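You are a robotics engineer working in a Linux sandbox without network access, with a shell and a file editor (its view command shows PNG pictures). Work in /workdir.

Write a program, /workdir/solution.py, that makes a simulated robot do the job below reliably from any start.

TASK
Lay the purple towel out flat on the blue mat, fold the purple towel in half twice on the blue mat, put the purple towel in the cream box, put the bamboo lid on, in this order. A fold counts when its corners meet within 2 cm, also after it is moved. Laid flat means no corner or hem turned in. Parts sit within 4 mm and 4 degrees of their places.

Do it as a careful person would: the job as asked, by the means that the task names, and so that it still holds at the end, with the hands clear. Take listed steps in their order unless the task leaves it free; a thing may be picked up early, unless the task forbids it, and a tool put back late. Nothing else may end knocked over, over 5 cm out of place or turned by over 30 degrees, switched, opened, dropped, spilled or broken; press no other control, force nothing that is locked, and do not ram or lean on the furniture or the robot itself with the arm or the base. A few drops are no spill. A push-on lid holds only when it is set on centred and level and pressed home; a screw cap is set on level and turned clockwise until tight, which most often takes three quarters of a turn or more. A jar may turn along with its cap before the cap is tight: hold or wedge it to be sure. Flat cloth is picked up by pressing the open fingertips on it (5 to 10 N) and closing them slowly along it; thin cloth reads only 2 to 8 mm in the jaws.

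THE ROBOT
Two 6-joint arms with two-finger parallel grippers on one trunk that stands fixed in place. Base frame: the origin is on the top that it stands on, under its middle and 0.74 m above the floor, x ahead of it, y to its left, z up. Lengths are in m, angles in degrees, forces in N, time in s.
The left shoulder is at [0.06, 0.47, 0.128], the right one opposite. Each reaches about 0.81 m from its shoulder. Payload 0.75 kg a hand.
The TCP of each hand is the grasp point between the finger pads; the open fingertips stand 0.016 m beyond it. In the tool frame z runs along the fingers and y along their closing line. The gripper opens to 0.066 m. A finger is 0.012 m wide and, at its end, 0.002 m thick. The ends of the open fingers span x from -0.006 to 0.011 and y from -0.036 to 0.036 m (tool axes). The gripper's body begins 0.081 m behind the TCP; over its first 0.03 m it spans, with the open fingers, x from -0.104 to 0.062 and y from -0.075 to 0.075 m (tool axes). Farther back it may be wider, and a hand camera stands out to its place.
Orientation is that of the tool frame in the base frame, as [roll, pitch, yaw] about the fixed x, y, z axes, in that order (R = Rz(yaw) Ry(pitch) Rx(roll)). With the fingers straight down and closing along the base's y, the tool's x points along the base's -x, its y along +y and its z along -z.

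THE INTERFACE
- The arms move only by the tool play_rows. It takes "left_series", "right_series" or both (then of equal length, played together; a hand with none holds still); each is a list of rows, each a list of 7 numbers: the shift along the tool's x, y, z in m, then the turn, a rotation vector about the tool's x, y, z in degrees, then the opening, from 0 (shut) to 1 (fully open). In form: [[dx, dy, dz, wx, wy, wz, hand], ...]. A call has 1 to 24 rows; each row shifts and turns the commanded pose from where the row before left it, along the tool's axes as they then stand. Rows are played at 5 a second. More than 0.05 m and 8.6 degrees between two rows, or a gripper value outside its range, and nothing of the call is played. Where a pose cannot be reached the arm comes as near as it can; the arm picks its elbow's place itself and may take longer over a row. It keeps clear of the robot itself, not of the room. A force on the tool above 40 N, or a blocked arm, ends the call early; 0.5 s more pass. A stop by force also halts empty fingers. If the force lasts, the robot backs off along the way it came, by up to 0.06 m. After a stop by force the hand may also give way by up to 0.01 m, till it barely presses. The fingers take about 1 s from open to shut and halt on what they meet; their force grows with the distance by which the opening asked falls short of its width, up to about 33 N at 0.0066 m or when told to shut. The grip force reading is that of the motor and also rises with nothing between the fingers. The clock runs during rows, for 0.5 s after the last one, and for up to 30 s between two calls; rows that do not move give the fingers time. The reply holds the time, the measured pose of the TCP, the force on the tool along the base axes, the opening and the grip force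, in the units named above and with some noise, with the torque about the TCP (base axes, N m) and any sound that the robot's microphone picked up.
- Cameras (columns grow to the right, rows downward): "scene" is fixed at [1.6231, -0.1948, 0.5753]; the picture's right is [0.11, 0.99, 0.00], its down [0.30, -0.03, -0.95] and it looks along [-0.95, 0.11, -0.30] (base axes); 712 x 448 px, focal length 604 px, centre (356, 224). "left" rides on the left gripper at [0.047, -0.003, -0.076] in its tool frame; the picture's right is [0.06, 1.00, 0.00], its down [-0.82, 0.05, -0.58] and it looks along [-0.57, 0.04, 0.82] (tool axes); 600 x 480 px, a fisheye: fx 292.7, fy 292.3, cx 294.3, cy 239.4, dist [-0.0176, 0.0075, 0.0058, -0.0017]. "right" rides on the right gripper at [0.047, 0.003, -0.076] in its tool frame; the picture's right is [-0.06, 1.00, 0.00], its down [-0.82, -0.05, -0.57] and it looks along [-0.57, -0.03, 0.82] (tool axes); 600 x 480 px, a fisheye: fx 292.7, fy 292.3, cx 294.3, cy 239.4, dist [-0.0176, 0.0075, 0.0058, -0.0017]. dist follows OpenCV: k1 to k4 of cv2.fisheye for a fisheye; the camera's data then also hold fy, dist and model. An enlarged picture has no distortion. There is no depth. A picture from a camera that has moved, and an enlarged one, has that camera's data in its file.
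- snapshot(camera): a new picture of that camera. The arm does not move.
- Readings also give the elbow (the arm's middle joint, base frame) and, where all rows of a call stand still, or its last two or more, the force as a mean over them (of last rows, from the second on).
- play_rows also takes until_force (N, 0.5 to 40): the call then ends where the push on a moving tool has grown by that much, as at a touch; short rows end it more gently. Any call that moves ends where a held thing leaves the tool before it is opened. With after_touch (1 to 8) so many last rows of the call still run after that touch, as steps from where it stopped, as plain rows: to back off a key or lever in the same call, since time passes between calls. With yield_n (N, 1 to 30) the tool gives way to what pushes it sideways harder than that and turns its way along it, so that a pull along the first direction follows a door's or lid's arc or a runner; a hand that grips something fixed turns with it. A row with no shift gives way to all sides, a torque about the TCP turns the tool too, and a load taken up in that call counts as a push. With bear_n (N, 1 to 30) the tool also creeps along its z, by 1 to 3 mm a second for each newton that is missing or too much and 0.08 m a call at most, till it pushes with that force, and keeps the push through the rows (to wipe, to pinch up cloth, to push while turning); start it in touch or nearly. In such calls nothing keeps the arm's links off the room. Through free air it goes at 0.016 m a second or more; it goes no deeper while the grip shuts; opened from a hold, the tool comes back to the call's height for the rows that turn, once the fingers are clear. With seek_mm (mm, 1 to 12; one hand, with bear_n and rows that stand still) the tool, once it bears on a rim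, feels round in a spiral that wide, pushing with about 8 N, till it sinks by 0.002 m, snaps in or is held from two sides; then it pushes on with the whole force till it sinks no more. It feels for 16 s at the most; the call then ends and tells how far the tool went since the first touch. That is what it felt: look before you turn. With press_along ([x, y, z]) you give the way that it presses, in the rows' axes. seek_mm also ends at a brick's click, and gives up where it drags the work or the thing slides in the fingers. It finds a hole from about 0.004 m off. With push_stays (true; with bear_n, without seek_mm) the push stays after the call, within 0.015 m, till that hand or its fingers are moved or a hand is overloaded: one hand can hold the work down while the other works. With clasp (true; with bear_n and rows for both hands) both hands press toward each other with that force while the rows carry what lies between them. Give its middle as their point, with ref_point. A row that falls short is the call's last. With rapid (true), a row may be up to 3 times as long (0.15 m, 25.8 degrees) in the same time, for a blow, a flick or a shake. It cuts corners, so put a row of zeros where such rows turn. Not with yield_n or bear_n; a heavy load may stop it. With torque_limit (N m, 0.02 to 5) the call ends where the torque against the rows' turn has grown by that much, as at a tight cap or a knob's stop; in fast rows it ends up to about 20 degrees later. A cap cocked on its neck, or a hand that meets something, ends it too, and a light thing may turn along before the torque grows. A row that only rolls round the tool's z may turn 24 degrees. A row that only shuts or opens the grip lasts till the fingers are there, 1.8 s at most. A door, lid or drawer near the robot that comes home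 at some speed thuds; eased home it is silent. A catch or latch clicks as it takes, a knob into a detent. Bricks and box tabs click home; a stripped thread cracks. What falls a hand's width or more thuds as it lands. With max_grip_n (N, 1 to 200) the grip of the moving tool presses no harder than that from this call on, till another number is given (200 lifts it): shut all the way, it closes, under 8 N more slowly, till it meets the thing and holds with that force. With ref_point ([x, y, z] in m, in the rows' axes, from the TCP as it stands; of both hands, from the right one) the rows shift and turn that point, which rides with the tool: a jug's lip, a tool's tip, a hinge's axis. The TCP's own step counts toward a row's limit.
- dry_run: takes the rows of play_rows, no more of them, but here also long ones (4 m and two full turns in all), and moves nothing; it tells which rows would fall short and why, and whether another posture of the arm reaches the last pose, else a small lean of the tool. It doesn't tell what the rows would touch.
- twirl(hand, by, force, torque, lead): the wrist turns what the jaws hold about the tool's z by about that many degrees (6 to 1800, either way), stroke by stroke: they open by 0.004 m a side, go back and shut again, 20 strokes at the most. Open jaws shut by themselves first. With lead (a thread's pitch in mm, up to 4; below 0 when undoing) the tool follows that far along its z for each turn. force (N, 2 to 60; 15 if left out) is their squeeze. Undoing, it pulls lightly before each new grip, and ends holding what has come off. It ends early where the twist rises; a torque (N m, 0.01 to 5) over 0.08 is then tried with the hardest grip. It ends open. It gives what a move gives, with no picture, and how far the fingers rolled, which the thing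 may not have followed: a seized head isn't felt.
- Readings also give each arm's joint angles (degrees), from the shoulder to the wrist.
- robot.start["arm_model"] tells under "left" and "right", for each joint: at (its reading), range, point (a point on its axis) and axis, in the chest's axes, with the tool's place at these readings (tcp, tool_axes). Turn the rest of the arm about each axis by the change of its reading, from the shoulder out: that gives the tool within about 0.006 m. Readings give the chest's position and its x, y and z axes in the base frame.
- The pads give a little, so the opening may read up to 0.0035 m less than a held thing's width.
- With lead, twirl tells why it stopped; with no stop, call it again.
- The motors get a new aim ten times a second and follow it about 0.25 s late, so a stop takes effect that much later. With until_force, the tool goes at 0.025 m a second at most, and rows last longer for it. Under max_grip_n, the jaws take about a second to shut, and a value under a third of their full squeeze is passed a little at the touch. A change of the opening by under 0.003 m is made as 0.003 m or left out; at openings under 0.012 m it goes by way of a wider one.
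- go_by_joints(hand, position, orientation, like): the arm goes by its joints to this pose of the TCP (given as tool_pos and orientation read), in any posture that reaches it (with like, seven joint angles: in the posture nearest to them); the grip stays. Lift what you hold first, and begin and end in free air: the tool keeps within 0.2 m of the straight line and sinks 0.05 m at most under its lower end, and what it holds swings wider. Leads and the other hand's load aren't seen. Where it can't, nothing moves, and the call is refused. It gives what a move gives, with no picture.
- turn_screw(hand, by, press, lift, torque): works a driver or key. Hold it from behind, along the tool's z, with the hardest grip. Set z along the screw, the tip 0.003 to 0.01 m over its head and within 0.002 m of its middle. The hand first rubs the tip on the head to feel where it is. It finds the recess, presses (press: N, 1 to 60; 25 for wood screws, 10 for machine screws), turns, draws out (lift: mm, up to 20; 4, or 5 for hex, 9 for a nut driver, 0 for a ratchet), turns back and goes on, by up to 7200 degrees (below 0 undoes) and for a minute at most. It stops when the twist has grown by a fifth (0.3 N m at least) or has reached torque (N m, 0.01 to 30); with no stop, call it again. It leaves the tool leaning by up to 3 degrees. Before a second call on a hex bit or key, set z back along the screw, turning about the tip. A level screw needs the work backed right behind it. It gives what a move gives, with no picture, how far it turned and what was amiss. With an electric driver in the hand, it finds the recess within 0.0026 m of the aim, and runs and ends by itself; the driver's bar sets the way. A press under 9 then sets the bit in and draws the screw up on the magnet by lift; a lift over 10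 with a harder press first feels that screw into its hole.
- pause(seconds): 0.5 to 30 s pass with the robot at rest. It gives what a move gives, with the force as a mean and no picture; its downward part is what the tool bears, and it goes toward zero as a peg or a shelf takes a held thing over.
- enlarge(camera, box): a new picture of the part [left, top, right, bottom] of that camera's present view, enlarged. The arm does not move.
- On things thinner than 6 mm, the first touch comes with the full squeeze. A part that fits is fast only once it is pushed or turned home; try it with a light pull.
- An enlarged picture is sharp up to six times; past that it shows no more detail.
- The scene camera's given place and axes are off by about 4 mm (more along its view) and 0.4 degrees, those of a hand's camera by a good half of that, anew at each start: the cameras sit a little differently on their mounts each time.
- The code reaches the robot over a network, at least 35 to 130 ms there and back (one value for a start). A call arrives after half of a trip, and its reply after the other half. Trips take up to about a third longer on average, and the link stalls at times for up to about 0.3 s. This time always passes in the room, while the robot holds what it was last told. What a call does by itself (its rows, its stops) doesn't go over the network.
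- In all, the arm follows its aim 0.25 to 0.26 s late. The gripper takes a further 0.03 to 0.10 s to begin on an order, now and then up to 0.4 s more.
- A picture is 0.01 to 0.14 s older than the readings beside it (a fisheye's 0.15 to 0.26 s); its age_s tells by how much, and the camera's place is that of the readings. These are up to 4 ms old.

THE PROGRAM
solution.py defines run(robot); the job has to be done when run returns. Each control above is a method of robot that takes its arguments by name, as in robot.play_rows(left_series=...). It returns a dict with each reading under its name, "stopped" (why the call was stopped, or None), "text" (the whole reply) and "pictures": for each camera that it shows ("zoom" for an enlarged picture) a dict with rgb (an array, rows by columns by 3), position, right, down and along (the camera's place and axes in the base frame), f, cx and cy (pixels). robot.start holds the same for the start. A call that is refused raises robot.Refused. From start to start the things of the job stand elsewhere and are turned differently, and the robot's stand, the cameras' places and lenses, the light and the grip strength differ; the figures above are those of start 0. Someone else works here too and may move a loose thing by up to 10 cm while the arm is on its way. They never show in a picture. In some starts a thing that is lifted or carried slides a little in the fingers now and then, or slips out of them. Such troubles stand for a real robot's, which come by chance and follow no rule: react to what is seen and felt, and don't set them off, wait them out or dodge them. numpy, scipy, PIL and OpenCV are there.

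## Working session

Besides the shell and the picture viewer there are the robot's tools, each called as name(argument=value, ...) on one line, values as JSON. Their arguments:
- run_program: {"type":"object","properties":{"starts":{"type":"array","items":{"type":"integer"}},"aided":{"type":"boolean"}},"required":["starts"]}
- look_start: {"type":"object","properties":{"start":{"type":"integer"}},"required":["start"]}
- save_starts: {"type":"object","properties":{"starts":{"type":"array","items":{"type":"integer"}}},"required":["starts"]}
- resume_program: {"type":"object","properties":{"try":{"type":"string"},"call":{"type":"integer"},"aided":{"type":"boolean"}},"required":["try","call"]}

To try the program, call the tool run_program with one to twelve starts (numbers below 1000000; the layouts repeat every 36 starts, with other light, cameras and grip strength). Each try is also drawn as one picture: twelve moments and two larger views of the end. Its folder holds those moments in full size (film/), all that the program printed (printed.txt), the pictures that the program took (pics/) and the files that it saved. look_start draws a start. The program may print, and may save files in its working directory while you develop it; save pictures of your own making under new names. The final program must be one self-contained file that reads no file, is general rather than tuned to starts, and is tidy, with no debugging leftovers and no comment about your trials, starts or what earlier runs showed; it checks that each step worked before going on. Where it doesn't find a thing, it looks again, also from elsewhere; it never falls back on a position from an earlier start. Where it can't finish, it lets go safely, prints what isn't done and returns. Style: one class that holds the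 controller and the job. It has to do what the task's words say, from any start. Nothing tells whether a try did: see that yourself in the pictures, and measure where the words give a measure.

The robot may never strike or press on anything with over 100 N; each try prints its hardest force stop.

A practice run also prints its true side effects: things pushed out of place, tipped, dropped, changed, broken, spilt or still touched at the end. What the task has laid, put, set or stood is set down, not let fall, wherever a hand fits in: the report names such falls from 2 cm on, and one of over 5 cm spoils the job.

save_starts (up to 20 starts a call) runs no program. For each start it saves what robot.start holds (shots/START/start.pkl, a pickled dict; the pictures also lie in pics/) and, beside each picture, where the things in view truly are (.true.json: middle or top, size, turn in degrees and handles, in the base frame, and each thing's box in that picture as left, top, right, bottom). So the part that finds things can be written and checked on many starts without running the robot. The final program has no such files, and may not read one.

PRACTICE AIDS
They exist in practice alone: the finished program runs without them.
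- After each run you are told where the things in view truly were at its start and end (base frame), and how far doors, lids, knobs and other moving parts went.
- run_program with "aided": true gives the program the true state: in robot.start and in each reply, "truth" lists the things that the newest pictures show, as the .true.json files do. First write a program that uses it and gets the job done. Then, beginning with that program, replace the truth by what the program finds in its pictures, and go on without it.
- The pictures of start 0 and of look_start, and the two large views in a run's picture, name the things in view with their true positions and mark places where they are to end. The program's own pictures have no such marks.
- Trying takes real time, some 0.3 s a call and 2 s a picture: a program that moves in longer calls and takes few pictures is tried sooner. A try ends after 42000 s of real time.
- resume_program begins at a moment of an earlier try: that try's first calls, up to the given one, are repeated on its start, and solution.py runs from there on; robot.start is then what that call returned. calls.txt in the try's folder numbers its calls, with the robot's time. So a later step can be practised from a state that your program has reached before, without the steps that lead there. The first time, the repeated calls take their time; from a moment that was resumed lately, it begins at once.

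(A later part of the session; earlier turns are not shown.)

```bash
cd /workdir/dev; cat sight.py; cat x_fold.py; cat ed.py; cat sum.sh; cat tools.py
```

```text
# ---------------------------------------------------------------- the table from above

def from_above(view, image, height=0.0, stride=1):
    """The image laid on a level plane, in the cells of PLAN."""
    cells = PLAN[::stride, ::stride]
    return sample(image, project(view, np.dstack([cells, np.full(cells.shape[:2], height)])))


def in_sight(view):
    """The pixels that show neither the robot nor the lens's dark rim."""
    dark = ~lit(view, 0.48) & (np.hypot(view.red, view.blue) < 0.16) | ~lit(view, 0.2)
    return ~morph(morph(dark, cv2.MORPH_OPEN, 7), cv2.MORPH_DILATE, 9)


def warmth(view):
    return np.clip(view.red - view.blue, -0.04, 0.4)


def match_rectangle(plan, half, weights, where, near):
    """The best place of a rectangle in a coarse plan, as (x, y, yaw) and a score; the yaw lies near the given one.

    The weights count the plan's mean in the rectangle's middle, just inside it and just outside it."""
    span = np.arange(-np.hypot(*half) - 0.02, np.hypot(*half) + 0.02, 2 * CELL)
    span = np.concatenate([-span[span > CELL][::-1], [0], span[span > CELL]])
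    offsets = np.stack(np.meshgrid(span, span, indexing="ij"), -1)
    best = (-np.inf, None)
    for yaw in near + np.arange(-48, 49, 3.0):
        depth = (half - np.abs(offsets @ turn(yaw)[:2, :2])).min(-1)
        zones = depth > 0.04, (depth > 0) & (depth < 0.014), (depth < 0) & (depth > -0.014)
        kernel = sum(weight * zone / zone.sum() for weight, zone in zip(weights, zones))
        score = np.where(where[::2, ::2], cv2.filter2D(plan, -1, kernel, borderType=cv2.BORDER_CONSTANT), -np.inf)
        cell = np.unravel_index(score.argmax(), score.shape)
        if score[cell] > best[0]:
            best = (score[cell], np.array([*PLAN[::2, ::2][cell], yaw]))
    return best[1], best[0]


def fit_rectangle(view, image, half, pose, spread, searches, least):
    """Fit a rectangle's pose to where the image falls off outward; also gives each side's share of hits."""
    along = np.linspace(-0.88, 0.88, 32)
    ones = np.ones_like(along)
    points = np.concatenate([np.stack(pair, -1) for pair in ((ones, along), (-ones, along), (along, ones), (along, -ones))]) * half
    normals = np.repeat([[1, 0], [-1, 0], [0, 1], [0, -1]], len(along), axis=0)
    visible, guess = in_sight(view), np.array(pose, float)
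    for search in searches:
        offsets = np.linspace(-search, search, 41)
        axes = axes_of(pose)
        pixels = project(view, pose[:3] + (points[:, None] + normals[:, None] * offsets[:, None]) @ axes[:, :2].T)
        way = unit(pixels[:, -1:] - pixels[:, :1])
        fall = (sample(image, pixels - way) - sample(image, pixels + way)) * (sample(visible, pixels) > 0.99)
        peak = fall.argmax(1)[:, None]
        near = np.linalg.norm(pixels - np.take_along_axis(pixels, peak[..., None], 1), axis=-1) < 3
        weight = np.maximum(fall - 0.6 * fall.max(1, keepdims=True), 0) * near
        found = (fall.max(1) > least) & (peak[:, 0] % 40 > 0)
        if found.sum() < 15:
            return pose, np.zeros(4)
        ray = rays(view, (pixels * weight[..., None]).sum(1)[found] / weight.sum(1)[found, None])

        def misses(trial):
            axes = axes_of(trial)
            sheet = unit(np.cross(trial[:3] + points[found] @ axes[:, :2].T - view.at, normals[found, ::-1] @ axes[:, :2].T))
            return (sheet * ray).sum(1) * view.focal[0]

        def cost(trial, width):
            miss = misses(trial) / width
            return np.concatenate([np.sign(miss) * np.sqrt(np.log1p(miss**2)), (trial - guess) / spread])

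        for width in (4.0, 1.0):
            pose = least_squares(cost, pose, args=(width,), x_scale=spread, max_nfev=20, ftol=1e-4).x
    found[found] = np.abs(misses(pose)) < 1.5
    return pose, found.reshape(4, -1).mean(1)


def outline_of(views, height):
    """The towel's outline as evenly spaced points, with a flag on those that border on unseen ground."""
    towel, clear = np.zeros((2, *PLAN.shape[:2]), bool)
    for view in views:
        steep = np.linalg.norm(PLAN - view.at[:2], axis=-1) < 1.5 * (view.at[2] - height)
        mask = towel_mask(view)
        towel |= steep & (from_above(view, mask, height) > 0.5)
        clear |= steep & (from_above(view, in_sight(view) & ~mask, height) > 0.5)
    towel = morph(morph(towel & ~clear, cv2.MORPH_CLOSE, 3), cv2.MORPH_OPEN, 2)
    contours = cv2.findContours(towel.astype(np.uint8), cv2.RETR_EXTERNAL, cv2.CHAIN_APPROX_NONE)[0]
    contour = max(contours, key=cv2.contourArea, default=np.zeros((1, 1, 2), int))
    if cv2.contourArea(contour) * CELL**2 < 0.0008:
        return None
    columns, rows = contour[:, 0].T
    unseen = morph(morph(~towel & ~clear, cv2.MORPH_OPEN, 5), cv2.MORPH_DILATE, 7)[rows, columns]
    points = gaussian_filter1d(PLAN[rows, columns], 1.0, axis=0, mode="wrap")
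    way = np.cumsum(np.linalg.norm(points - np.roll(points, 1, axis=0), axis=1))
    even = np.stack([np.interp(np.arange(way[0], way[-1], CELL), way, values) for values in (*points.T, unseen)], -1)
    return SimpleNamespace(points=even[:, :2], unseen=even[:, 2] > 0, area=cv2.contourArea(contour) * CELL**2)


def corners_of(outline):
    """The outline's corners, each with its two sides and a flaw that is under 1 for a flat, square one."""
    points, count = outline.points, len(outline.points)
    back, ahead = unit(np.roll(points, 13, axis=0) - points), unit(np.roll(points, -13, axis=0) - points)
    turning = back[:, 1] * ahead[:, 0] - back[:, 0] * ahead[:, 1]
    sharpness = np.where(turning * turning.sum() > 0, (back * ahead).sum(1), -1)
    corners = []
    for index in np.nonzero((sharpness > -0.65) & (sharpness == maximum_filter1d(sharpness, 21, mode="wrap")))[0]:
        arms = [(index + way * np.arange(4, 26)) % count for way in (-1, 1)]
        middles = np.array([points[arm].mean(0) for arm in arms])
        sides = np.array([np.linalg.svd(points[arm] - middle)[2][0] for arm, middle in zip(arms, middles)])
        sides *= np.sign(((middles - points[index]) * sides).sum(1))[:, None]
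        normals = sides[:, ::-1] * [-1, 1]
        meet = np.linalg.lstsq(normals, (normals * middles).sum(1), rcond=None)[0]
        bend = max(np.abs((points[arm] - middle) @ normal).max() for arm, middle, normal in zip(arms, middles, normals))
        blunt = np.linalg.norm(points - meet, axis=1).min()
        flaw = max(abs(sides[0] @ sides[1]) / 0.3, bend / 0.0035, blunt / 0.007)
        if not outline.unseen[(index + np.arange(-8, 9)) % count].any():
            corners.append(SimpleNamespace(at=meet if flaw < 1.2 else points[index], sides=sides, flaw=flaw,
                                           inward=unit(back[index] + ahead[index]), sharpness=sharpness[index]))
    return corners


def creases_of(view, height):
    """Points (x, y) on the towel where its shading changes sharply, as at an edge that lies on it."""
    light = cv2.GaussianBlur(view.light, (0, 0), 1.0)
    return on_level(view, edges(light, morph(towel_mask(view), cv2.MORPH_ERODE, 9), 0.018)[:, :2], height)


def quad_of(outline):
    """The outline's extreme points (near right, near left, far left, far right) and the sides between them."""
    angle = wrap(cv2.minAreaRect(outline.points.astype(np.float32))[2], 90)
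    quad = np.array([outline.points[(outline.points @ heading(angle + way)).argmax()] for way in (225, 135, 45, -45)])
    return quad, np.linalg.norm(np.roll(quad, -1, axis=0) - quad, axis=1)


def lies_flat(towel):
    quad, sides = quad_of(towel)
    corners = [corner.at for corner in corners_of(towel) if corner.flaw < 1.2]
    return (len(corners) == 4 and cKDTree(corners).query(quad)[0].max() < 0.01 and len(towel.creases) < 60
            and (np.abs(sides - FLAT * 2) < 0.011).all() and towel.area > 0.985 * FLAT[0] * FLAT[1])


def lies_folded(towel, size, loose, slack):
    """Whether the outline has this size, with no edge lying far inside it by the quad's loose corners."""
    quad, sides = quad_of(towel)
    by_corners = towel.creases[cKDTree(quad[loose]).query(towel.creases)[0] < 0.05]
    inside = cKDTree(towel.points).query(by_corners)[0] > 0.022
    return (np.abs(sides - size * 2) < slack).all() and towel.area > 0.9 * size[0] * size[1] and inside.sum() < 25


def top_inset(view, corner, inward, aside, height):
    """How far the top layer's edge lies inside the outline, at some distance aside from a corner.

    That edge is the innermost sharp step from dark to bright."""
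    depth, spread = np.arange(-0.02, 0.06, 0.0005), np.linspace(-0.008, 0.008, 17)[:, None]
    steps = []
    for slant in np.linspace(-0.3, 0.3, 7):
        spots = corner + aside + spread[..., None] * unit(aside) + (depth + slant * spread)[..., None] * inward
        pixels = project(view, np.dstack([spots, np.full(spots.shape[:2], height)]))
        light = sample(view.light, pixels).mean(0)
        steps.append(gaussian_filter1d(light, 2, order=1) - gaussian_filter1d(median_filter(np.gradient(light), 25), 2))
    step = np.max(steps, axis=0)
    outline = depth[np.argmax(sample(towel_mask(view), pixels).mean(0) > 0.5)]
    found = (step == maximum_filter1d(step, 9)) & (step > EDGE_STEP) & (depth > outline) & (depth < outline + 0.045)
    DEBUG.append((depth, step, outline))
    return np.max(depth[found], initial=outline) - outline


def shift_between(old, new, spot):
    """How far the outline around a spot lies from where it was seen before; None if it is not the same."""
    seen = new.points[~new.unseen & (np.linalg.norm(new.points - spot, axis=1) < 0.06)]
    if len(seen) < 12:
        return None
    tree, shift = cKDTree(old.points), np.zeros(2)
    for _ in range(30):
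        gaps, nearest = tree.query(seen - shift)
        shift += np.average(seen - shift - old.points[nearest], axis=0, weights=1 / (gaps + 0.003))
    return shift if np.linalg.norm(shift) < 0.025 and np.median(gaps) < 0.006 else None


def corner_near(view, expected, height):
    """The towel's corner that the view shows by the expected place; that place if it shows none."""
    outline = outline_of([view], height)
    found = [corner.at for corner in (corners_of(outline) if outline else []) if np.linalg.norm(corner.at - expected) < 0.035]
    return min(found, key=lambda at: np.linalg.norm(at - expected), default=expected)


def open_edges(towel):
    """The long edges that lie uncovered across the table: (flaw, left end, right end, 1 if far else -1).

    Such an edge leaves a square corner along one of its sides, or it shows as a hem that lies on the cloth."""
    outline, creases = cKDTree(towel.points), cKDTree(towel.creases)
    found = []
    for right, left in combinations(sorted(corners_of(towel), key=lambda corner: corner.at[1]), 2):
        along, length = unit(right.at - left.at), np.linalg.norm(right.at - left.at)
        line = np.linspace(left.at, right.at, 40)
        by_outline, by_hem = outline.query(line)[0], creases.query(line)[0]
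        covered = np.mean(np.minimum(by_outline, by_hem) > 0.028)
        flaws = [min(end.flaw, 2) if (end.sides @ way).max() > 0.93 else 2 for end, way in ((left, along), (right, -along))]
        shown = min(flaws) < 1.5 or np.mean((by_hem < 0.02) & (by_outline > 0.02)) > 0.25
        if shown and covered < 0.3 and 0.335 < length < 0.425 and along[1] < -0.65:
            way = np.sign((line.mean(0) - towel.points.mean(0)) @ across(along))
            found.append((sum(flaws) + 4 * covered + 10 * abs(length - FLAT[0]) - 0.3 * way, left.at, right.at, way))
    return found


def hanging_length(view, top):
    """How far the towel hangs below a point, as the scene camera sees it."""
    side, z = np.meshgrid(np.arange(-0.2, 0.2, CELL), np.arange(0, top[2], CELL))
    plane = np.dstack([top[:2] + side[..., None] * across(unit(top[:2] - view.at[:2])), z])
    mask = morph(sample(towel_mask(view, 0.28), project(view, plane)) > 0.5, cv2.MORPH_CLOSE, 5)
    count, labels, stats, _ = cv2.connectedComponentsWithStats(mask.astype(np.uint8))
    if count < 2:
        raise Setback("the towel does not hang from the hand")
    return np.clip(top[2] - z[labels == 1 + stats[1:, 4].argmax()].min() + 0.018, 0.24, 0.44)


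def depth_in(pose, points):
    """How far points lie inside the outline of the box or the lid; negative outside it."""
    return (CASE_HALF - np.abs((points - pose[:2]) @ turn(pose[3])[:2, :2])).min(-1)


def fit_box(view, guess, slant=0.5):
    """The rim's pose: first by the walls' colour, then by the bright rim around the opening."""
    spread = np.array([0.01, 0.01, 0.005, 3, slant, slant])
    pose, _ = fit_rectangle(view, warmth(view), CASE_HALF - 0.002, guess, spread, (0.015, 0.006), 0.02)
    return fit_rectangle(view, -view.light, OPENING_HALF, pose, spread / 2, (0.005, 0.003), 0.03)


def fit_lid(view, guess):
    spread = np.array([0.01, 0.01, 0.01, 3, 3, 3])
    return fit_rectangle(view, view.red - view.blue, CASE_HALF, guess, spread, (0.02, 0.008, 0.004), 0.02)

import json
def experiment(j):
    k = int(open('/workdir/dev/k.txt').read()); open('/workdir/dev/k.txt', 'w').write(str(k + 1))
    P = json.load(open('/workdir/dev/variants.json')); say('VARIANT', P['list'][k]); P = P['base'] | P['list'][k]
    f = sorted(__import__('glob').glob(f'/workdir/runs/046_start{START}/states/*_fold_along.pkl'))[0]
    st, a = pickle.load(open(f, 'rb')); vars(j).update(st); j.mat_doubt = np.zeros((6, 6))
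    n = {7: 119, 8: 131, 34: 190, 35: 238}[START]
    C = pickle.load(open(f'/workdir/runs/046_start{START}/log.pkl', 'rb'))[1]
    j.offsets = dict(C[n][2]['offsets']); j.holding = {'left'}; j.grip['left'] = 0.0
    near_right, near_left, far_left, far_right = quad_of(a[0])[0]
    along = unit(near_right + far_right - near_left - far_left); yaw = bearing(across(along))
    now = j.reading; j.reading = C[n + (START == 35)][2]; goal = j.pose('left')[:2]; j.reading = now
    def show(tag):
        T = np.array(j.robot.known['purple towel']['own_corners']); O = np.argsort(np.array([t for t in C[n - 1][2]['truth'] if t['name'] == 'purple towel'][0]['own_corners'])[:, 2])
        T = T[O]; line = f"{tag} tip {r3(j.pose('left')[:3] * 1000, 0)} o{j.reading['left_opening']} F{j.reading['left_contact_force']} bottom {r3(T[0] * 1000, 0)} rel {((T[1:] - T[0]) * 1000).round().astype(int).tolist()}"
        print(line)
    goal = goal + P['shift'] * along
    for b, z in P['path']:
        j.move({'left': [posture('left', goal - b * along, z, yaw)]}); show(f'at {b} {z}')
    j.settle({'left': posture('left', goal, P['z'], yaw)}); show('down')
    if P['kind'] == 'plain':
        j.release(['left'], P['open'], (*P['right'] * along, 0.047)); show('end')
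        return
    bear = {'bear_n': P['f']} if P['f'] else {}
    if P['f']:
        j.play({'left': [[*j.pose('left'), 0]] * 3}, **bear); show('pressed')
    here = j.pose('left'); pin = here[:3] - [*0.003 * along, 0]; tilt = -here[4:] @ along
    j.holding.clear()
    stages = np.linspace((0.006, tilt), (P['open'] * FULL_OPENING, P['tilt']), 8)[1:]
    j.play({'left': [pinning(pin, -along, *s) for s in stages]}, **bear); show('open')
    here = j.pose('left')
    j.move({'left': [here + [0, 0, 0.012, 0, 0, 0], here + [*P['right'] * along, 0.05, 0, 0, 0]]}); show('end')
class Ed:
    def __init__(s,p): s.p='/workdir/dev/'+p; s.s=open(s.p).read()
    def rep(s,a,b):
        assert a in s.s, a
        s.s=s.s.replace(a,b); s.w()
    def between(s,a,b,new):
        i=s.s.index(a); j=s.s.index(b,i); s.s=s.s[:i]+new+s.s[j:]; s.w()
    def w(s): open(s.p,'w').write(s.s)
#!/bin/bash
for d in /workdir/runs/$(printf %03d $1)_start${2:-*}; do echo "== $d"; grep -E "^STEP (hang|take_tail|lay|fold|put|fetch)|SETBACK|PRINT|END|Error|Traceback|REFUSED" $d/log.txt | sed -E 's/STEP (\w+) at #([0-9]+) t([0-9]+).*/\1#\2/' | cut -c1-110 | tr '\n' ' '; echo; done
exec(open('/workdir/dev/core.py').read())
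exec('def sheet'+open('/workdir/dev/cam.py').read().split('def sheet')[1])
import pickle,glob,os,re,sys,time
np.set_printoptions(precision=4,suppress=True,linewidth=200)
def runs(n): return sorted(glob.glob(f'/workdir/runs/{int(n):03d}_*'),key=lambda s:int(re.search(r'start(\d+)',s).group(1)))
def load(d): return pickle.load(open(d+'/log.pkl','rb'))
def toview(e):
    pic=dict(rgb=e['rgb'],position=e['at'],right=e['axes'][:,0],down=e['axes'][:,1],along=e['axes'][:,2],f=e['focal'][0],fy=e['focal'][1],cx=e['centre'][0],cy=e['centre'][1])
    if e['fisheye'] is not None: pic.update(model='fisheye',dist=e['fisheye'])
    return make_view(pic,e['cast'])
def label(im,t):
    im=np.ascontiguousarray(im); cv2.putText(im,str(t),(4,16),0,.55,(0,0,0),3); cv2.putText(im,str(t),(4,16),0,.55,(255,255,0),1); return im
def topv(v,x0=.08,x1=.6,y0=-.2,y1=.62,res=.0015,z=.003,img=None):
    X,Y=np.meshgrid(np.arange(x0,x1,res),np.arange(y0,y1,res),indexing='ij')
    return sample(v.rgb if img is None else img,project(v,np.stack([X,Y,0*X+z],-1))).astype(np.uint8)
def crop(v,c=(.33,.2,.15),half=.36,size=(400,300)):
    q=project(v,np.array(c)); s=half*v.focal[0]/np.linalg.norm(v.at-c)
    k=size[0]/(2*s); M=np.array([[k,0,size[0]/2-k*q[0]],[0,k,size[1]/2-k*q[1]]])
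    return cv2.warpAffine(v.rgb,M,size,flags=cv2.INTER_CUBIC)
def tcorners(e):
    t=[t for t in (e['truth'] or []) if t['name']=='purple towel']
    return np.array(t[0]['own_corners']) if t else None
exec(open('/workdir/dev/sight.py').read())
def L(n,s): return load(f'/workdir/runs/{n:03d}_start{s}')
def tr(e,name):
    t=[t for t in (e['truth'] or []) if t['name']==name]
    return t[-1] if t else None
def show(V,idx,cols=3,size=None):
    sheet([label(V[i]['rgb'].copy() if size is None else cv2.resize(V[i]['rgb'],size,interpolation=cv2.INTER_AREA),f"{i} {V[i]['name']} {V[i].get('step','')}") for i in idx],cols)
def draw(v,pose,half=CASE_HALF,im=None,col=(255,0,0)):
    im=v.rgb.copy() if im is None else im
    t=np.linspace(-1,1,33); o=np.ones_like(t)
    P=np.concatenate([np.stack(p,-1) for p in ((o,t),(-o,t),(t,o),(t,-o))])*half
    for q in project(v,pose[:3]+P@axes_of(pose)[:,:2].T): cv2.circle(im,(int(round(q[0])),int(round(q[1]))),1,col,-1)
    return im
```

```bash
cd /workdir/dev; cat t_lay.py; python t_lay.py 2>&1 | tail -40; for d in /workdir/runs/04[0-6]_* /workdir/runs/03*; do grep -m1 -o "area [0-9.]*" $d/log.txt; done 2>/dev/null | sort | uniq | awk '{printf "%s ", $2}'; cat variants.json
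```

```text
exec(open('/workdir/dev/tools.py').read())
import json
for s in range(36):
    T={}
    for p in glob.glob(f'/workdir/shots/{s}/**/*.true.json',recursive=True):
        j=json.load(open(p)); 
        for t in (j if isinstance(j,list) else j.get('things',j.get('truth',[]))):
            T.setdefault(t['name'],{}).update(t)
    if s==0: print({k:{a:b for a,b in v.items() if a!='box'} for k,v in T.items() if k in('blue mat','cream box')})
    try:
        m=np.array(T['blue mat']['top'][:2]); b=np.array(T['cream box']['centre'][:2]); yaw=T['cream box']['yaw']-90
    except KeyError as e: print(s,'missing',e); continue
    yaw=wrap(yaw,180); cs=np.array([b+turn(yaw)[:2,:2]@(CASE_HALF*k) for k in ((1,1),(-1,1))])
    edge=cs[:,1].max(); right=min(max(-0.07,edge+0.03,m[1]-.23+.025),m[1]+.23-.014-.396); near=np.clip(0.2,m[0]-.168,m[0]-.14)
    pose=np.array([*b,0,yaw,0,0])
    print(s,'mat',m,'box',b,round(yaw),'left corners',cs.round(3).tolist(),'towel right',round(right,3),'gap',round(right-edge,3),'far corner room',round(-depth_in(pose,np.array([near+.297,right])),3),'near',round(-depth_in(pose,np.array([near+.03,right])),3))
{'blue mat': {'name': 'blue mat', 'top': [0.335, 0.105, 0.0], 'size': [0.46, 0.37], 'yaw': 90.0}, 'cream box': {'name': 'cream box', 'top': [0.322, -0.229, 0.005], 'size': [0.198, 0.248, 0.055], 'yaw': 95.0, 'centre': [0.322, -0.229, 0.028], 'tilt': 0, 'foot_top_z': [0.0, 0.055]}}
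0 mat [0.335 0.105] box [ 0.322 -0.229] 5 left corners [[0.437, -0.12], [0.19, -0.141]] towel right -0.075 gap 0.045 far corner room 0.059 near 0.063
1 mat [0.335 0.155] box [ 0.334 -0.176] 2 left corners [[0.454, -0.073], [0.207, -0.081]] towel right -0.043 gap 0.03 far corner room 0.039 near 0.038
2 mat [0.385 0.155] box [ 0.372 -0.181] 6 left corners [[0.485, -0.07], [0.238, -0.096]] towel right -0.04 gap 0.03 far corner room 0.032 near 0.055
3 mat [0.335 0.055] box [ 0.308 -0.28 ] 8 left corners [[0.417, -0.165], [0.171, -0.199]] towel right -0.125 gap 0.04 far corner room 0.08 near 0.066
4 mat [0.385 0.055] box [ 0.357 -0.284] -12 left corners [[0.499, -0.213], [0.256, -0.161]] towel right -0.125 gap 0.036 far corner room 0.089 near 0.034
5 mat [0.335 0.105] box [ 0.285 -0.24 ] -6 left corners [[0.419, -0.155], [0.172, -0.129]] towel right -0.075 gap 0.054 far corner room 0.087 near 0.059
6 mat [0.385 0.055] box [ 0.319 -0.274] 19 left corners [[0.404, -0.14], [0.17, -0.221]] towel right -0.125 gap 0.015 far corner room 0.109 near 0.065
7 mat [0.385 0.055] box [ 0.325 -0.252] -6 left corners [[0.459, -0.167], [0.212, -0.141]] towel right -0.125 gap 0.016 far corner room 0.051 near 0.019
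8 mat [0.335 0.105] box [ 0.334 -0.226] -4 left corners [[0.465, -0.136], [0.217, -0.119]] towel right -0.075 gap 0.044 far corner room 0.063 near 0.044
9 mat [0.385 0.155] box [ 0.367 -0.194] 3 left corners [[0.486, -0.089], [0.238, -0.102]] towel right -0.05 gap 0.039 far corner room 0.037 near 0.051
10 mat [0.335 0.105] box [ 0.286 -0.207] 19 left corners [[0.371, -0.073], [0.137, -0.154]] towel right -0.075 gap -0.002 far corner room 0.114 near 0.046
11 mat [0.385 0.055] box [ 0.378 -0.266] -12 left corners [[0.52, -0.195], [0.277, -0.143]] towel right -0.125 gap 0.018 far corner room 0.067 near 0.033
12 mat [0.335 0.105] box [ 0.269 -0.245] 0 left corners [[0.393, -0.146], [0.145, -0.146]] towel right -0.075 gap 0.071 far corner room 0.099 near 0.071
13 mat [0.385 0.155] box [ 0.379 -0.181] 5 left corners [[0.494, -0.072], [0.247, -0.093]] towel right -0.042 gap 0.03 far corner room 0.028 near 0.051
14 mat [0.385 0.055] box [ 0.372 -0.27 ] 1 left corners [[0.494, -0.169], [0.246, -0.173]] towel right -0.125 gap 0.044 far corner room 0.043 near 0.048
15 mat [0.385 0.105] box [ 0.316 -0.211] -24 left corners [[0.47, -0.171], [0.243, -0.07]] towel right -0.075 gap -0.005 far corner room 0.106 near -0.003
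16 mat [0.385 0.155] box [ 0.332 -0.167] 16 left corners [[0.424, -0.038], [0.186, -0.106]] towel right -0.025 gap 0.013 far corner room 0.09 near 0.061
17 mat [0.385 0.055] box [ 0.336 -0.264] 3 left corners [[0.455, -0.159], [0.207, -0.172]] towel right -0.125 gap 0.034 far corner room 0.061 near 0.044
18 mat [0.385 0.055] box [ 0.379 -0.269] -6 left corners [[0.513, -0.184], [0.266, -0.158]] towel right -0.125 gap 0.033 far corner room 0.058 near 0.03
19 mat [0.385 0.055] box [ 0.355 -0.268] -7 left corners [[0.49, -0.185], [0.244, -0.155]] towel right -0.125 gap 0.03 far corner room 0.062 near 0.03
20 mat [0.385 0.055] box [ 0.327 -0.303] -1 left corners [[0.453, -0.206], [0.205, -0.202]] towel right -0.125 gap 0.077 far corner room 0.082 near 0.078
21 mat [0.385 0.155] box [ 0.336 -0.203] -1 left corners [[0.462, -0.106], [0.214, -0.102]] towel right -0.05 gap 0.052 far corner room 0.057 near 0.052
22 mat [0.385 0.055] box [ 0.38  -0.289] -5 left corners [[0.512, -0.201], [0.265, -0.18]] towel right -0.125 gap 0.055 far corner room 0.076 near 0.053
23 mat [0.385 0.055] box [ 0.383 -0.289] 4 left corners [[0.5, -0.182], [0.252, -0.199]] towel right -0.125 gap 0.057 far corner room 0.055 near 0.074
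24 mat [0.385 0.155] box [ 0.344 -0.177] 1 left corners [[0.466, -0.076], [0.218, -0.08]] towel right -0.046 gap 0.03 far corner room 0.048 near 0.034
25 mat [0.385 0.155] box [ 0.355 -0.169] -1 left corners [[0.481, -0.072], [0.233, -0.068]] towel right -0.038 gap 0.03 far corner room 0.035 near 0.03
26 mat [0.385 0.155] box [ 0.373 -0.171] 0 left corners [[0.497, -0.072], [0.249, -0.072]] towel right -0.042 gap 0.03 far corner room 0.03 near 0.03
27 mat [0.385 0.155] box [ 0.32  -0.164] -11 left corners [[0.461, -0.09], [0.217, -0.043]] towel right -0.025 gap 0.018 far corner room 0.074 near 0.024
28 mat [0.385 0.055] box [ 0.32  -0.265] 7 left corners [[0.431, -0.152], [0.185, -0.182]] towel right -0.125 gap 0.027 far corner room 0.086 near 0.049
29 mat [0.335 0.105] box [ 0.328 -0.22 ] -21 left corners [[0.479, -0.172], [0.248, -0.083]] towel right -0.075 gap 0.008 far corner room 0.095 near 0.024
30 mat [0.385 0.155] box [ 0.351 -0.185] -6 left corners [[0.485, -0.1], [0.238, -0.074]] towel right -0.044 gap 0.03 far corner room 0.059 near 0.031
31 mat [0.335 0.105] box [ 0.279 -0.221] -15 left corners [[0.424, -0.157], [0.185, -0.093]] towel right -0.075 gap 0.018 far corner room 0.097 near 0.028
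32 mat [0.385 0.155] box [ 0.328 -0.163] -4 left corners [[0.459, -0.073], [0.211, -0.056]] towel right -0.026 gap 0.03 far corner room 0.052 near 0.032
33 mat [0.335 0.105] box [ 0.287 -0.227] -14 left corners [[0.431, -0.161], [0.191, -0.101]] towel right -0.075 gap 0.026 far corner room 0.098 near 0.033
34 mat [0.385 0.055] box [ 0.39  -0.293] -5 left corners [[0.522, -0.205], [0.275, -0.184]] towel right -0.125 gap 0.059 far corner room 0.079 near 0.056
35 mat [0.385 0.155] box [ 0.385 -0.168] 23 left corners [[0.46, -0.028], [0.232, -0.125]] towel right -0.025 gap 0.003 far corner room 0.051 near 0.087
0.0245 0.0248 0.0332 0.0354 {"base": {"kind": "pin", "shift": 0.014, "path": [], "z": 0.026, "open": 0.6, "right": 0.015, "f": 0, "tilt": -10},
 "list": [{"path": [[0.04, 0.1], [0.015, 0.075], [0.004, 0.05]]}, {"path": [[0.02, 0.045]]}, {"path": [[0.06, 0.13], [0.02, 0.11], [-0.005, 0.07]]}]}
```

```bash
cd /workdir/dev; ls ../runs | sed 's/_start.*//' | uniq -c | tr '\n' ';'; ./sum.sh 46; for d in /workdir/runs/01[0-5]_*; do echo -n "$(basename $d): "; grep -E "^STEP (hang|take_tail|lay|fold|put|fetch)|SETBACK" $d/log.txt | sed -E 's/STEP (\w+) at #([0-9]+) t([0-9]+).*/\1/' | cut -c1-60 | tr '\n' ' '; echo; done | cut -c1-330
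```

```text
      1 003;      3 004;      8 005;      6 006;      4 007;      6 008;      1 009;      1 010;      8 011;      4 012;      8 013;      6 014;      4 015;      1 016;      1 017;      1 018;      1 019;      1 020;      1 021;      1 022;      1 023;      1 024;      1 025;      1 026;      1 027;      1 028;      1 029;      1 030;      1 031;      1 032;      1 033;      1 034;      1 035;      1 036;      1 037;      1 038;      1 039;      1 040;      1 041;      1 042;      1 043;      1 044;      1 045;      4 046;      1 047;      1 048;      1 049;      1 050;== /workdir/runs/046_start34
hang_by_tip#15 take_tail#26 lay_by_diagonal#36 lay_out#47 lay_out#68 hang_by_tip#86 take_tail#97 lay_by_diagonal#107 lay_out#118 lay_out#136 fold_across#154 fold_along#178 put_in_box#200 SETBACK in put_in_box: the fingers did not catch all layers PRINT Trying again: the fingers did not catch all layers. hang_by_tip#228 SETBACK in hang_by_tip: the towel is not where it was SETBACK in spread: the towel is not where it was PRINT Trying again: the towel is not where it was. hang_by_tip#238 SETBACK in hang_by_tip: the towel did not hang by a corner SETBACK in spread: the towel did not hang by a corner PRINT Trying again: the towel did not hang by a corner. hang_by_tip#257 SETBACK in hang_by_tip: the towel did not hang by a corner SETBACK in spread: the towel did not hang by a corner PRINT Trying again: the towel did not hang by a corner. hang_by_tip#276 Traceback (most recent call last): END 421.8 
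== /workdir/runs/046_start35
hang_by_tip#15 take_tail#26 lay_by_diagonal#37 lay_out#51 fold_across#70 SETBACK in fold_across: the load slipped out of the fingers PRINT Trying again: the load slipped out of the fingers. lay_out#90 hang_by_tip#108 take_tail#119 lay_by_diagonal#131 lay_out#142 lay_out#163 lay_out#184 fold_across#202 fold_along#226 put_in_box#249 SETBACK in release_stack: a hand does not get to its place SETBACK in put_in_box: a hand does not get to its place PRINT Trying again: a hand does not get to its place. REFUSED play_rows row 8 steps farther than a row can; nothing moved PRINT While clearing the hands: row 8 steps farther than a row can; nothing moved. REFUSED play_rows row 8 steps farther than a row can; nothing moved PRINT Stopped: row 8 steps farther than a row can; nothing moved. REFUSED play_rows row 8 steps farther than a row can; nothing moved PRINT While clearing the hands: row 8 steps farther than a row can; nothing moved. PRINT Not done: put it in the box, put the lid on. END 417.4 
== /workdir/runs/046_start7
hang_by_tip#15 take_tail#26 lay_by_diagonal#37 lay_out#48 lay_out#66 fold_across#84 fold_along#107 put_in_box#129 put_lid_on#155 SETBACK in grip_knob: the lid is not where it was SETBACK in put_lid_on: the lid is not where it was PRINT Trying again: the lid is not where it was. put_lid_on#169 PRINT The job is done. END 280.2 
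== /workdir/runs/046_start8
hang_by_tip#21 take_tail#32 lay_by_diagonal#45 lay_out#56 lay_out#76 fold_across#95 fold_along#119 put_in_box#141 put_lid_on#167 PRINT The job is done. END 267.0 
010_start5: 
011_start10: 
011_start11: 
011_start12: 
011_start13: 
011_start14: 
011_start15: 
011_start16: 
011_start17: 
012_start18: hang_by_tip take_tail lay lay fold_across fold_along put_in_box put_lid_on SETBACK in take_lid: stopped in row 1 (right hand): the forc SETBACK in put_lid_on: stopped in row 1 (right hand): the fo put_lid_on SETBACK in take_lid: stopped in row 1 (right hand): the forc SETBACK in put_lid_on: stopped in row 1 (right h
012_start19: hang_by_tip take_tail lay lay lay lay hang_by_tip take_tail lay lay lay lay hang_by_tip take_tail SETBACK in take_tail: a hand does not get to its place SETBACK in spread: a hand does not get to its place hang_by_tip take_tail SETBACK in take_long_edge: no long edge lies open SETBACK in spread: no long edge lies ope
012_start20: hang_by_tip take_tail lay lay lay lay hang_by_tip take_tail SETBACK in take_long_edge: no long edge lies open SETBACK in spread: no long edge lies open hang_by_tip take_tail lay lay fold_across fold_along put_in_box SETBACK in put_in_box: the towel does not lie inside the box fetch hang_by_tip SETBACK in hang_by_tip
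012_start21: hang_by_tip take_tail lay lay lay fold_across fold_along put_in_box put_lid_on SETBACK in put_lid_on: the box was moved put_lid_back put_lid_on SETBACK in take_lid: the lid is not where it was SETBACK in put_lid_on: the lid is not where it was put_lid_on SETBACK in put_lid_on: the box was moved put_lid_back put_lid_
013_start10: put_lid_on SETBACK in take_lid: the load slipped out of the fingers SETBACK in put_lid_on: the load slipped out of the fingers put_lid_on SETBACK in put_lid_on: the lid did not sink into its seat put_lid_back put_lid_on 
013_start13: put_lid_on 
013_start15: put_lid_on 
013_start16: put_lid_on 
013_start18: put_lid_on SETBACK in take_lid: the lid is not where it was SETBACK in put_lid_on: the lid is not where it was put_lid_on 
013_start21: put_lid_on SETBACK in put_lid_on: the lid did not sink into its seat put_lid_back put_lid_on SETBACK in put_lid_on: the lid did not sink into its seat 
013_start22: put_lid_on 
013_start23: put_lid_on SETBACK in put_lid_on: the box is not where it was put_lid_on 
014_start24: hang_by_tip take_tail SETBACK in take_long_edge: no long edge lies open SETBACK in spread: no long edge lies open hang_by_tip take_tail SETBACK in take_tail: the towel's free corner has not traile SETBACK in spread: the towel's free corner has not trailed o hang_by_tip take_tail lay lay lay lay hang_by_tip take_tail
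014_start25: hang_by_tip take_tail lay hang_by_tip take_tail SETBACK in take_long_edge: no long edge lies open SETBACK in spread: no long edge lies open hang_by_tip SETBACK in hang_by_tip: a hand does not get to its place SETBACK in spread: a hand does not get to its place hang_by_tip take_tail lay lay lay hang_by_tip take_tail 
014_start26: hang_by_tip take_tail SETBACK in take_long_edge: no long edge lies open SETBACK in spread: no long edge lies open hang_by_tip SETBACK in hang_by_tip: a hand does not get to its place SETBACK in spread: a hand does not get to its place SETBACK in survey: a hand does not get to its place 
014_start27: hang_by_tip take_tail lay lay lay fold_across fold_along put_in_box put_lid_on 
014_start28: hang_by_tip take_tail lay lay lay fold_across fold_along SETBACK in survey: a hand does not get to its place 
014_start29: hang_by_tip take_tail SETBACK in take_tail: the towel's free corner has not traile SETBACK in spread: the towel's free corner has not trailed o hang_by_tip take_tail SETBACK in take_long_edge: no long edge lies open SETBACK in spread: no long edge lies open hang_by_tip take_tail SETBACK in take_tail: the towel's fre
015_start30: hang_by_tip take_tail SETBACK in take_tail: the load slipped out of the fingers SETBACK in spread: the load slipped out of the fingers hang_by_tip take_tail lay_by_diagonal lay_out lay_out lay_out hang_by_tip take_tail lay_by_diagonal lay_out lay_out lay_out hang_by_tip take_tail lay_by_diagonal lay_out 
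015_start31: hang_by_tip take_tail lay_by_diagonal lay_out lay_out lay_out hang_by_tip take_tail lay_by_diagonal lay_out lay_out lay_out hang_by_tip take_tail lay_by_diagonal lay_out lay_out lay_out fold_across 
015_start32: hang_by_tip take_tail lay_by_diagonal lay_out lay_out fold_across lay_out hang_by_tip SETBACK in hang_by_tip: a hand does not get to its place SETBACK in spread: a hand does not get to its place hang_by_tip SETBACK in hang_by_tip: a hand does not get to its place SETBACK in spread: a hand does not get to its place h
015_start33: hang_by_tip take_tail lay_by_diagonal lay_out lay_out lay_out hang_by_tip take_tail lay_by_diagonal lay_out fold_across fold_along put_in_box put_lid_on 
```

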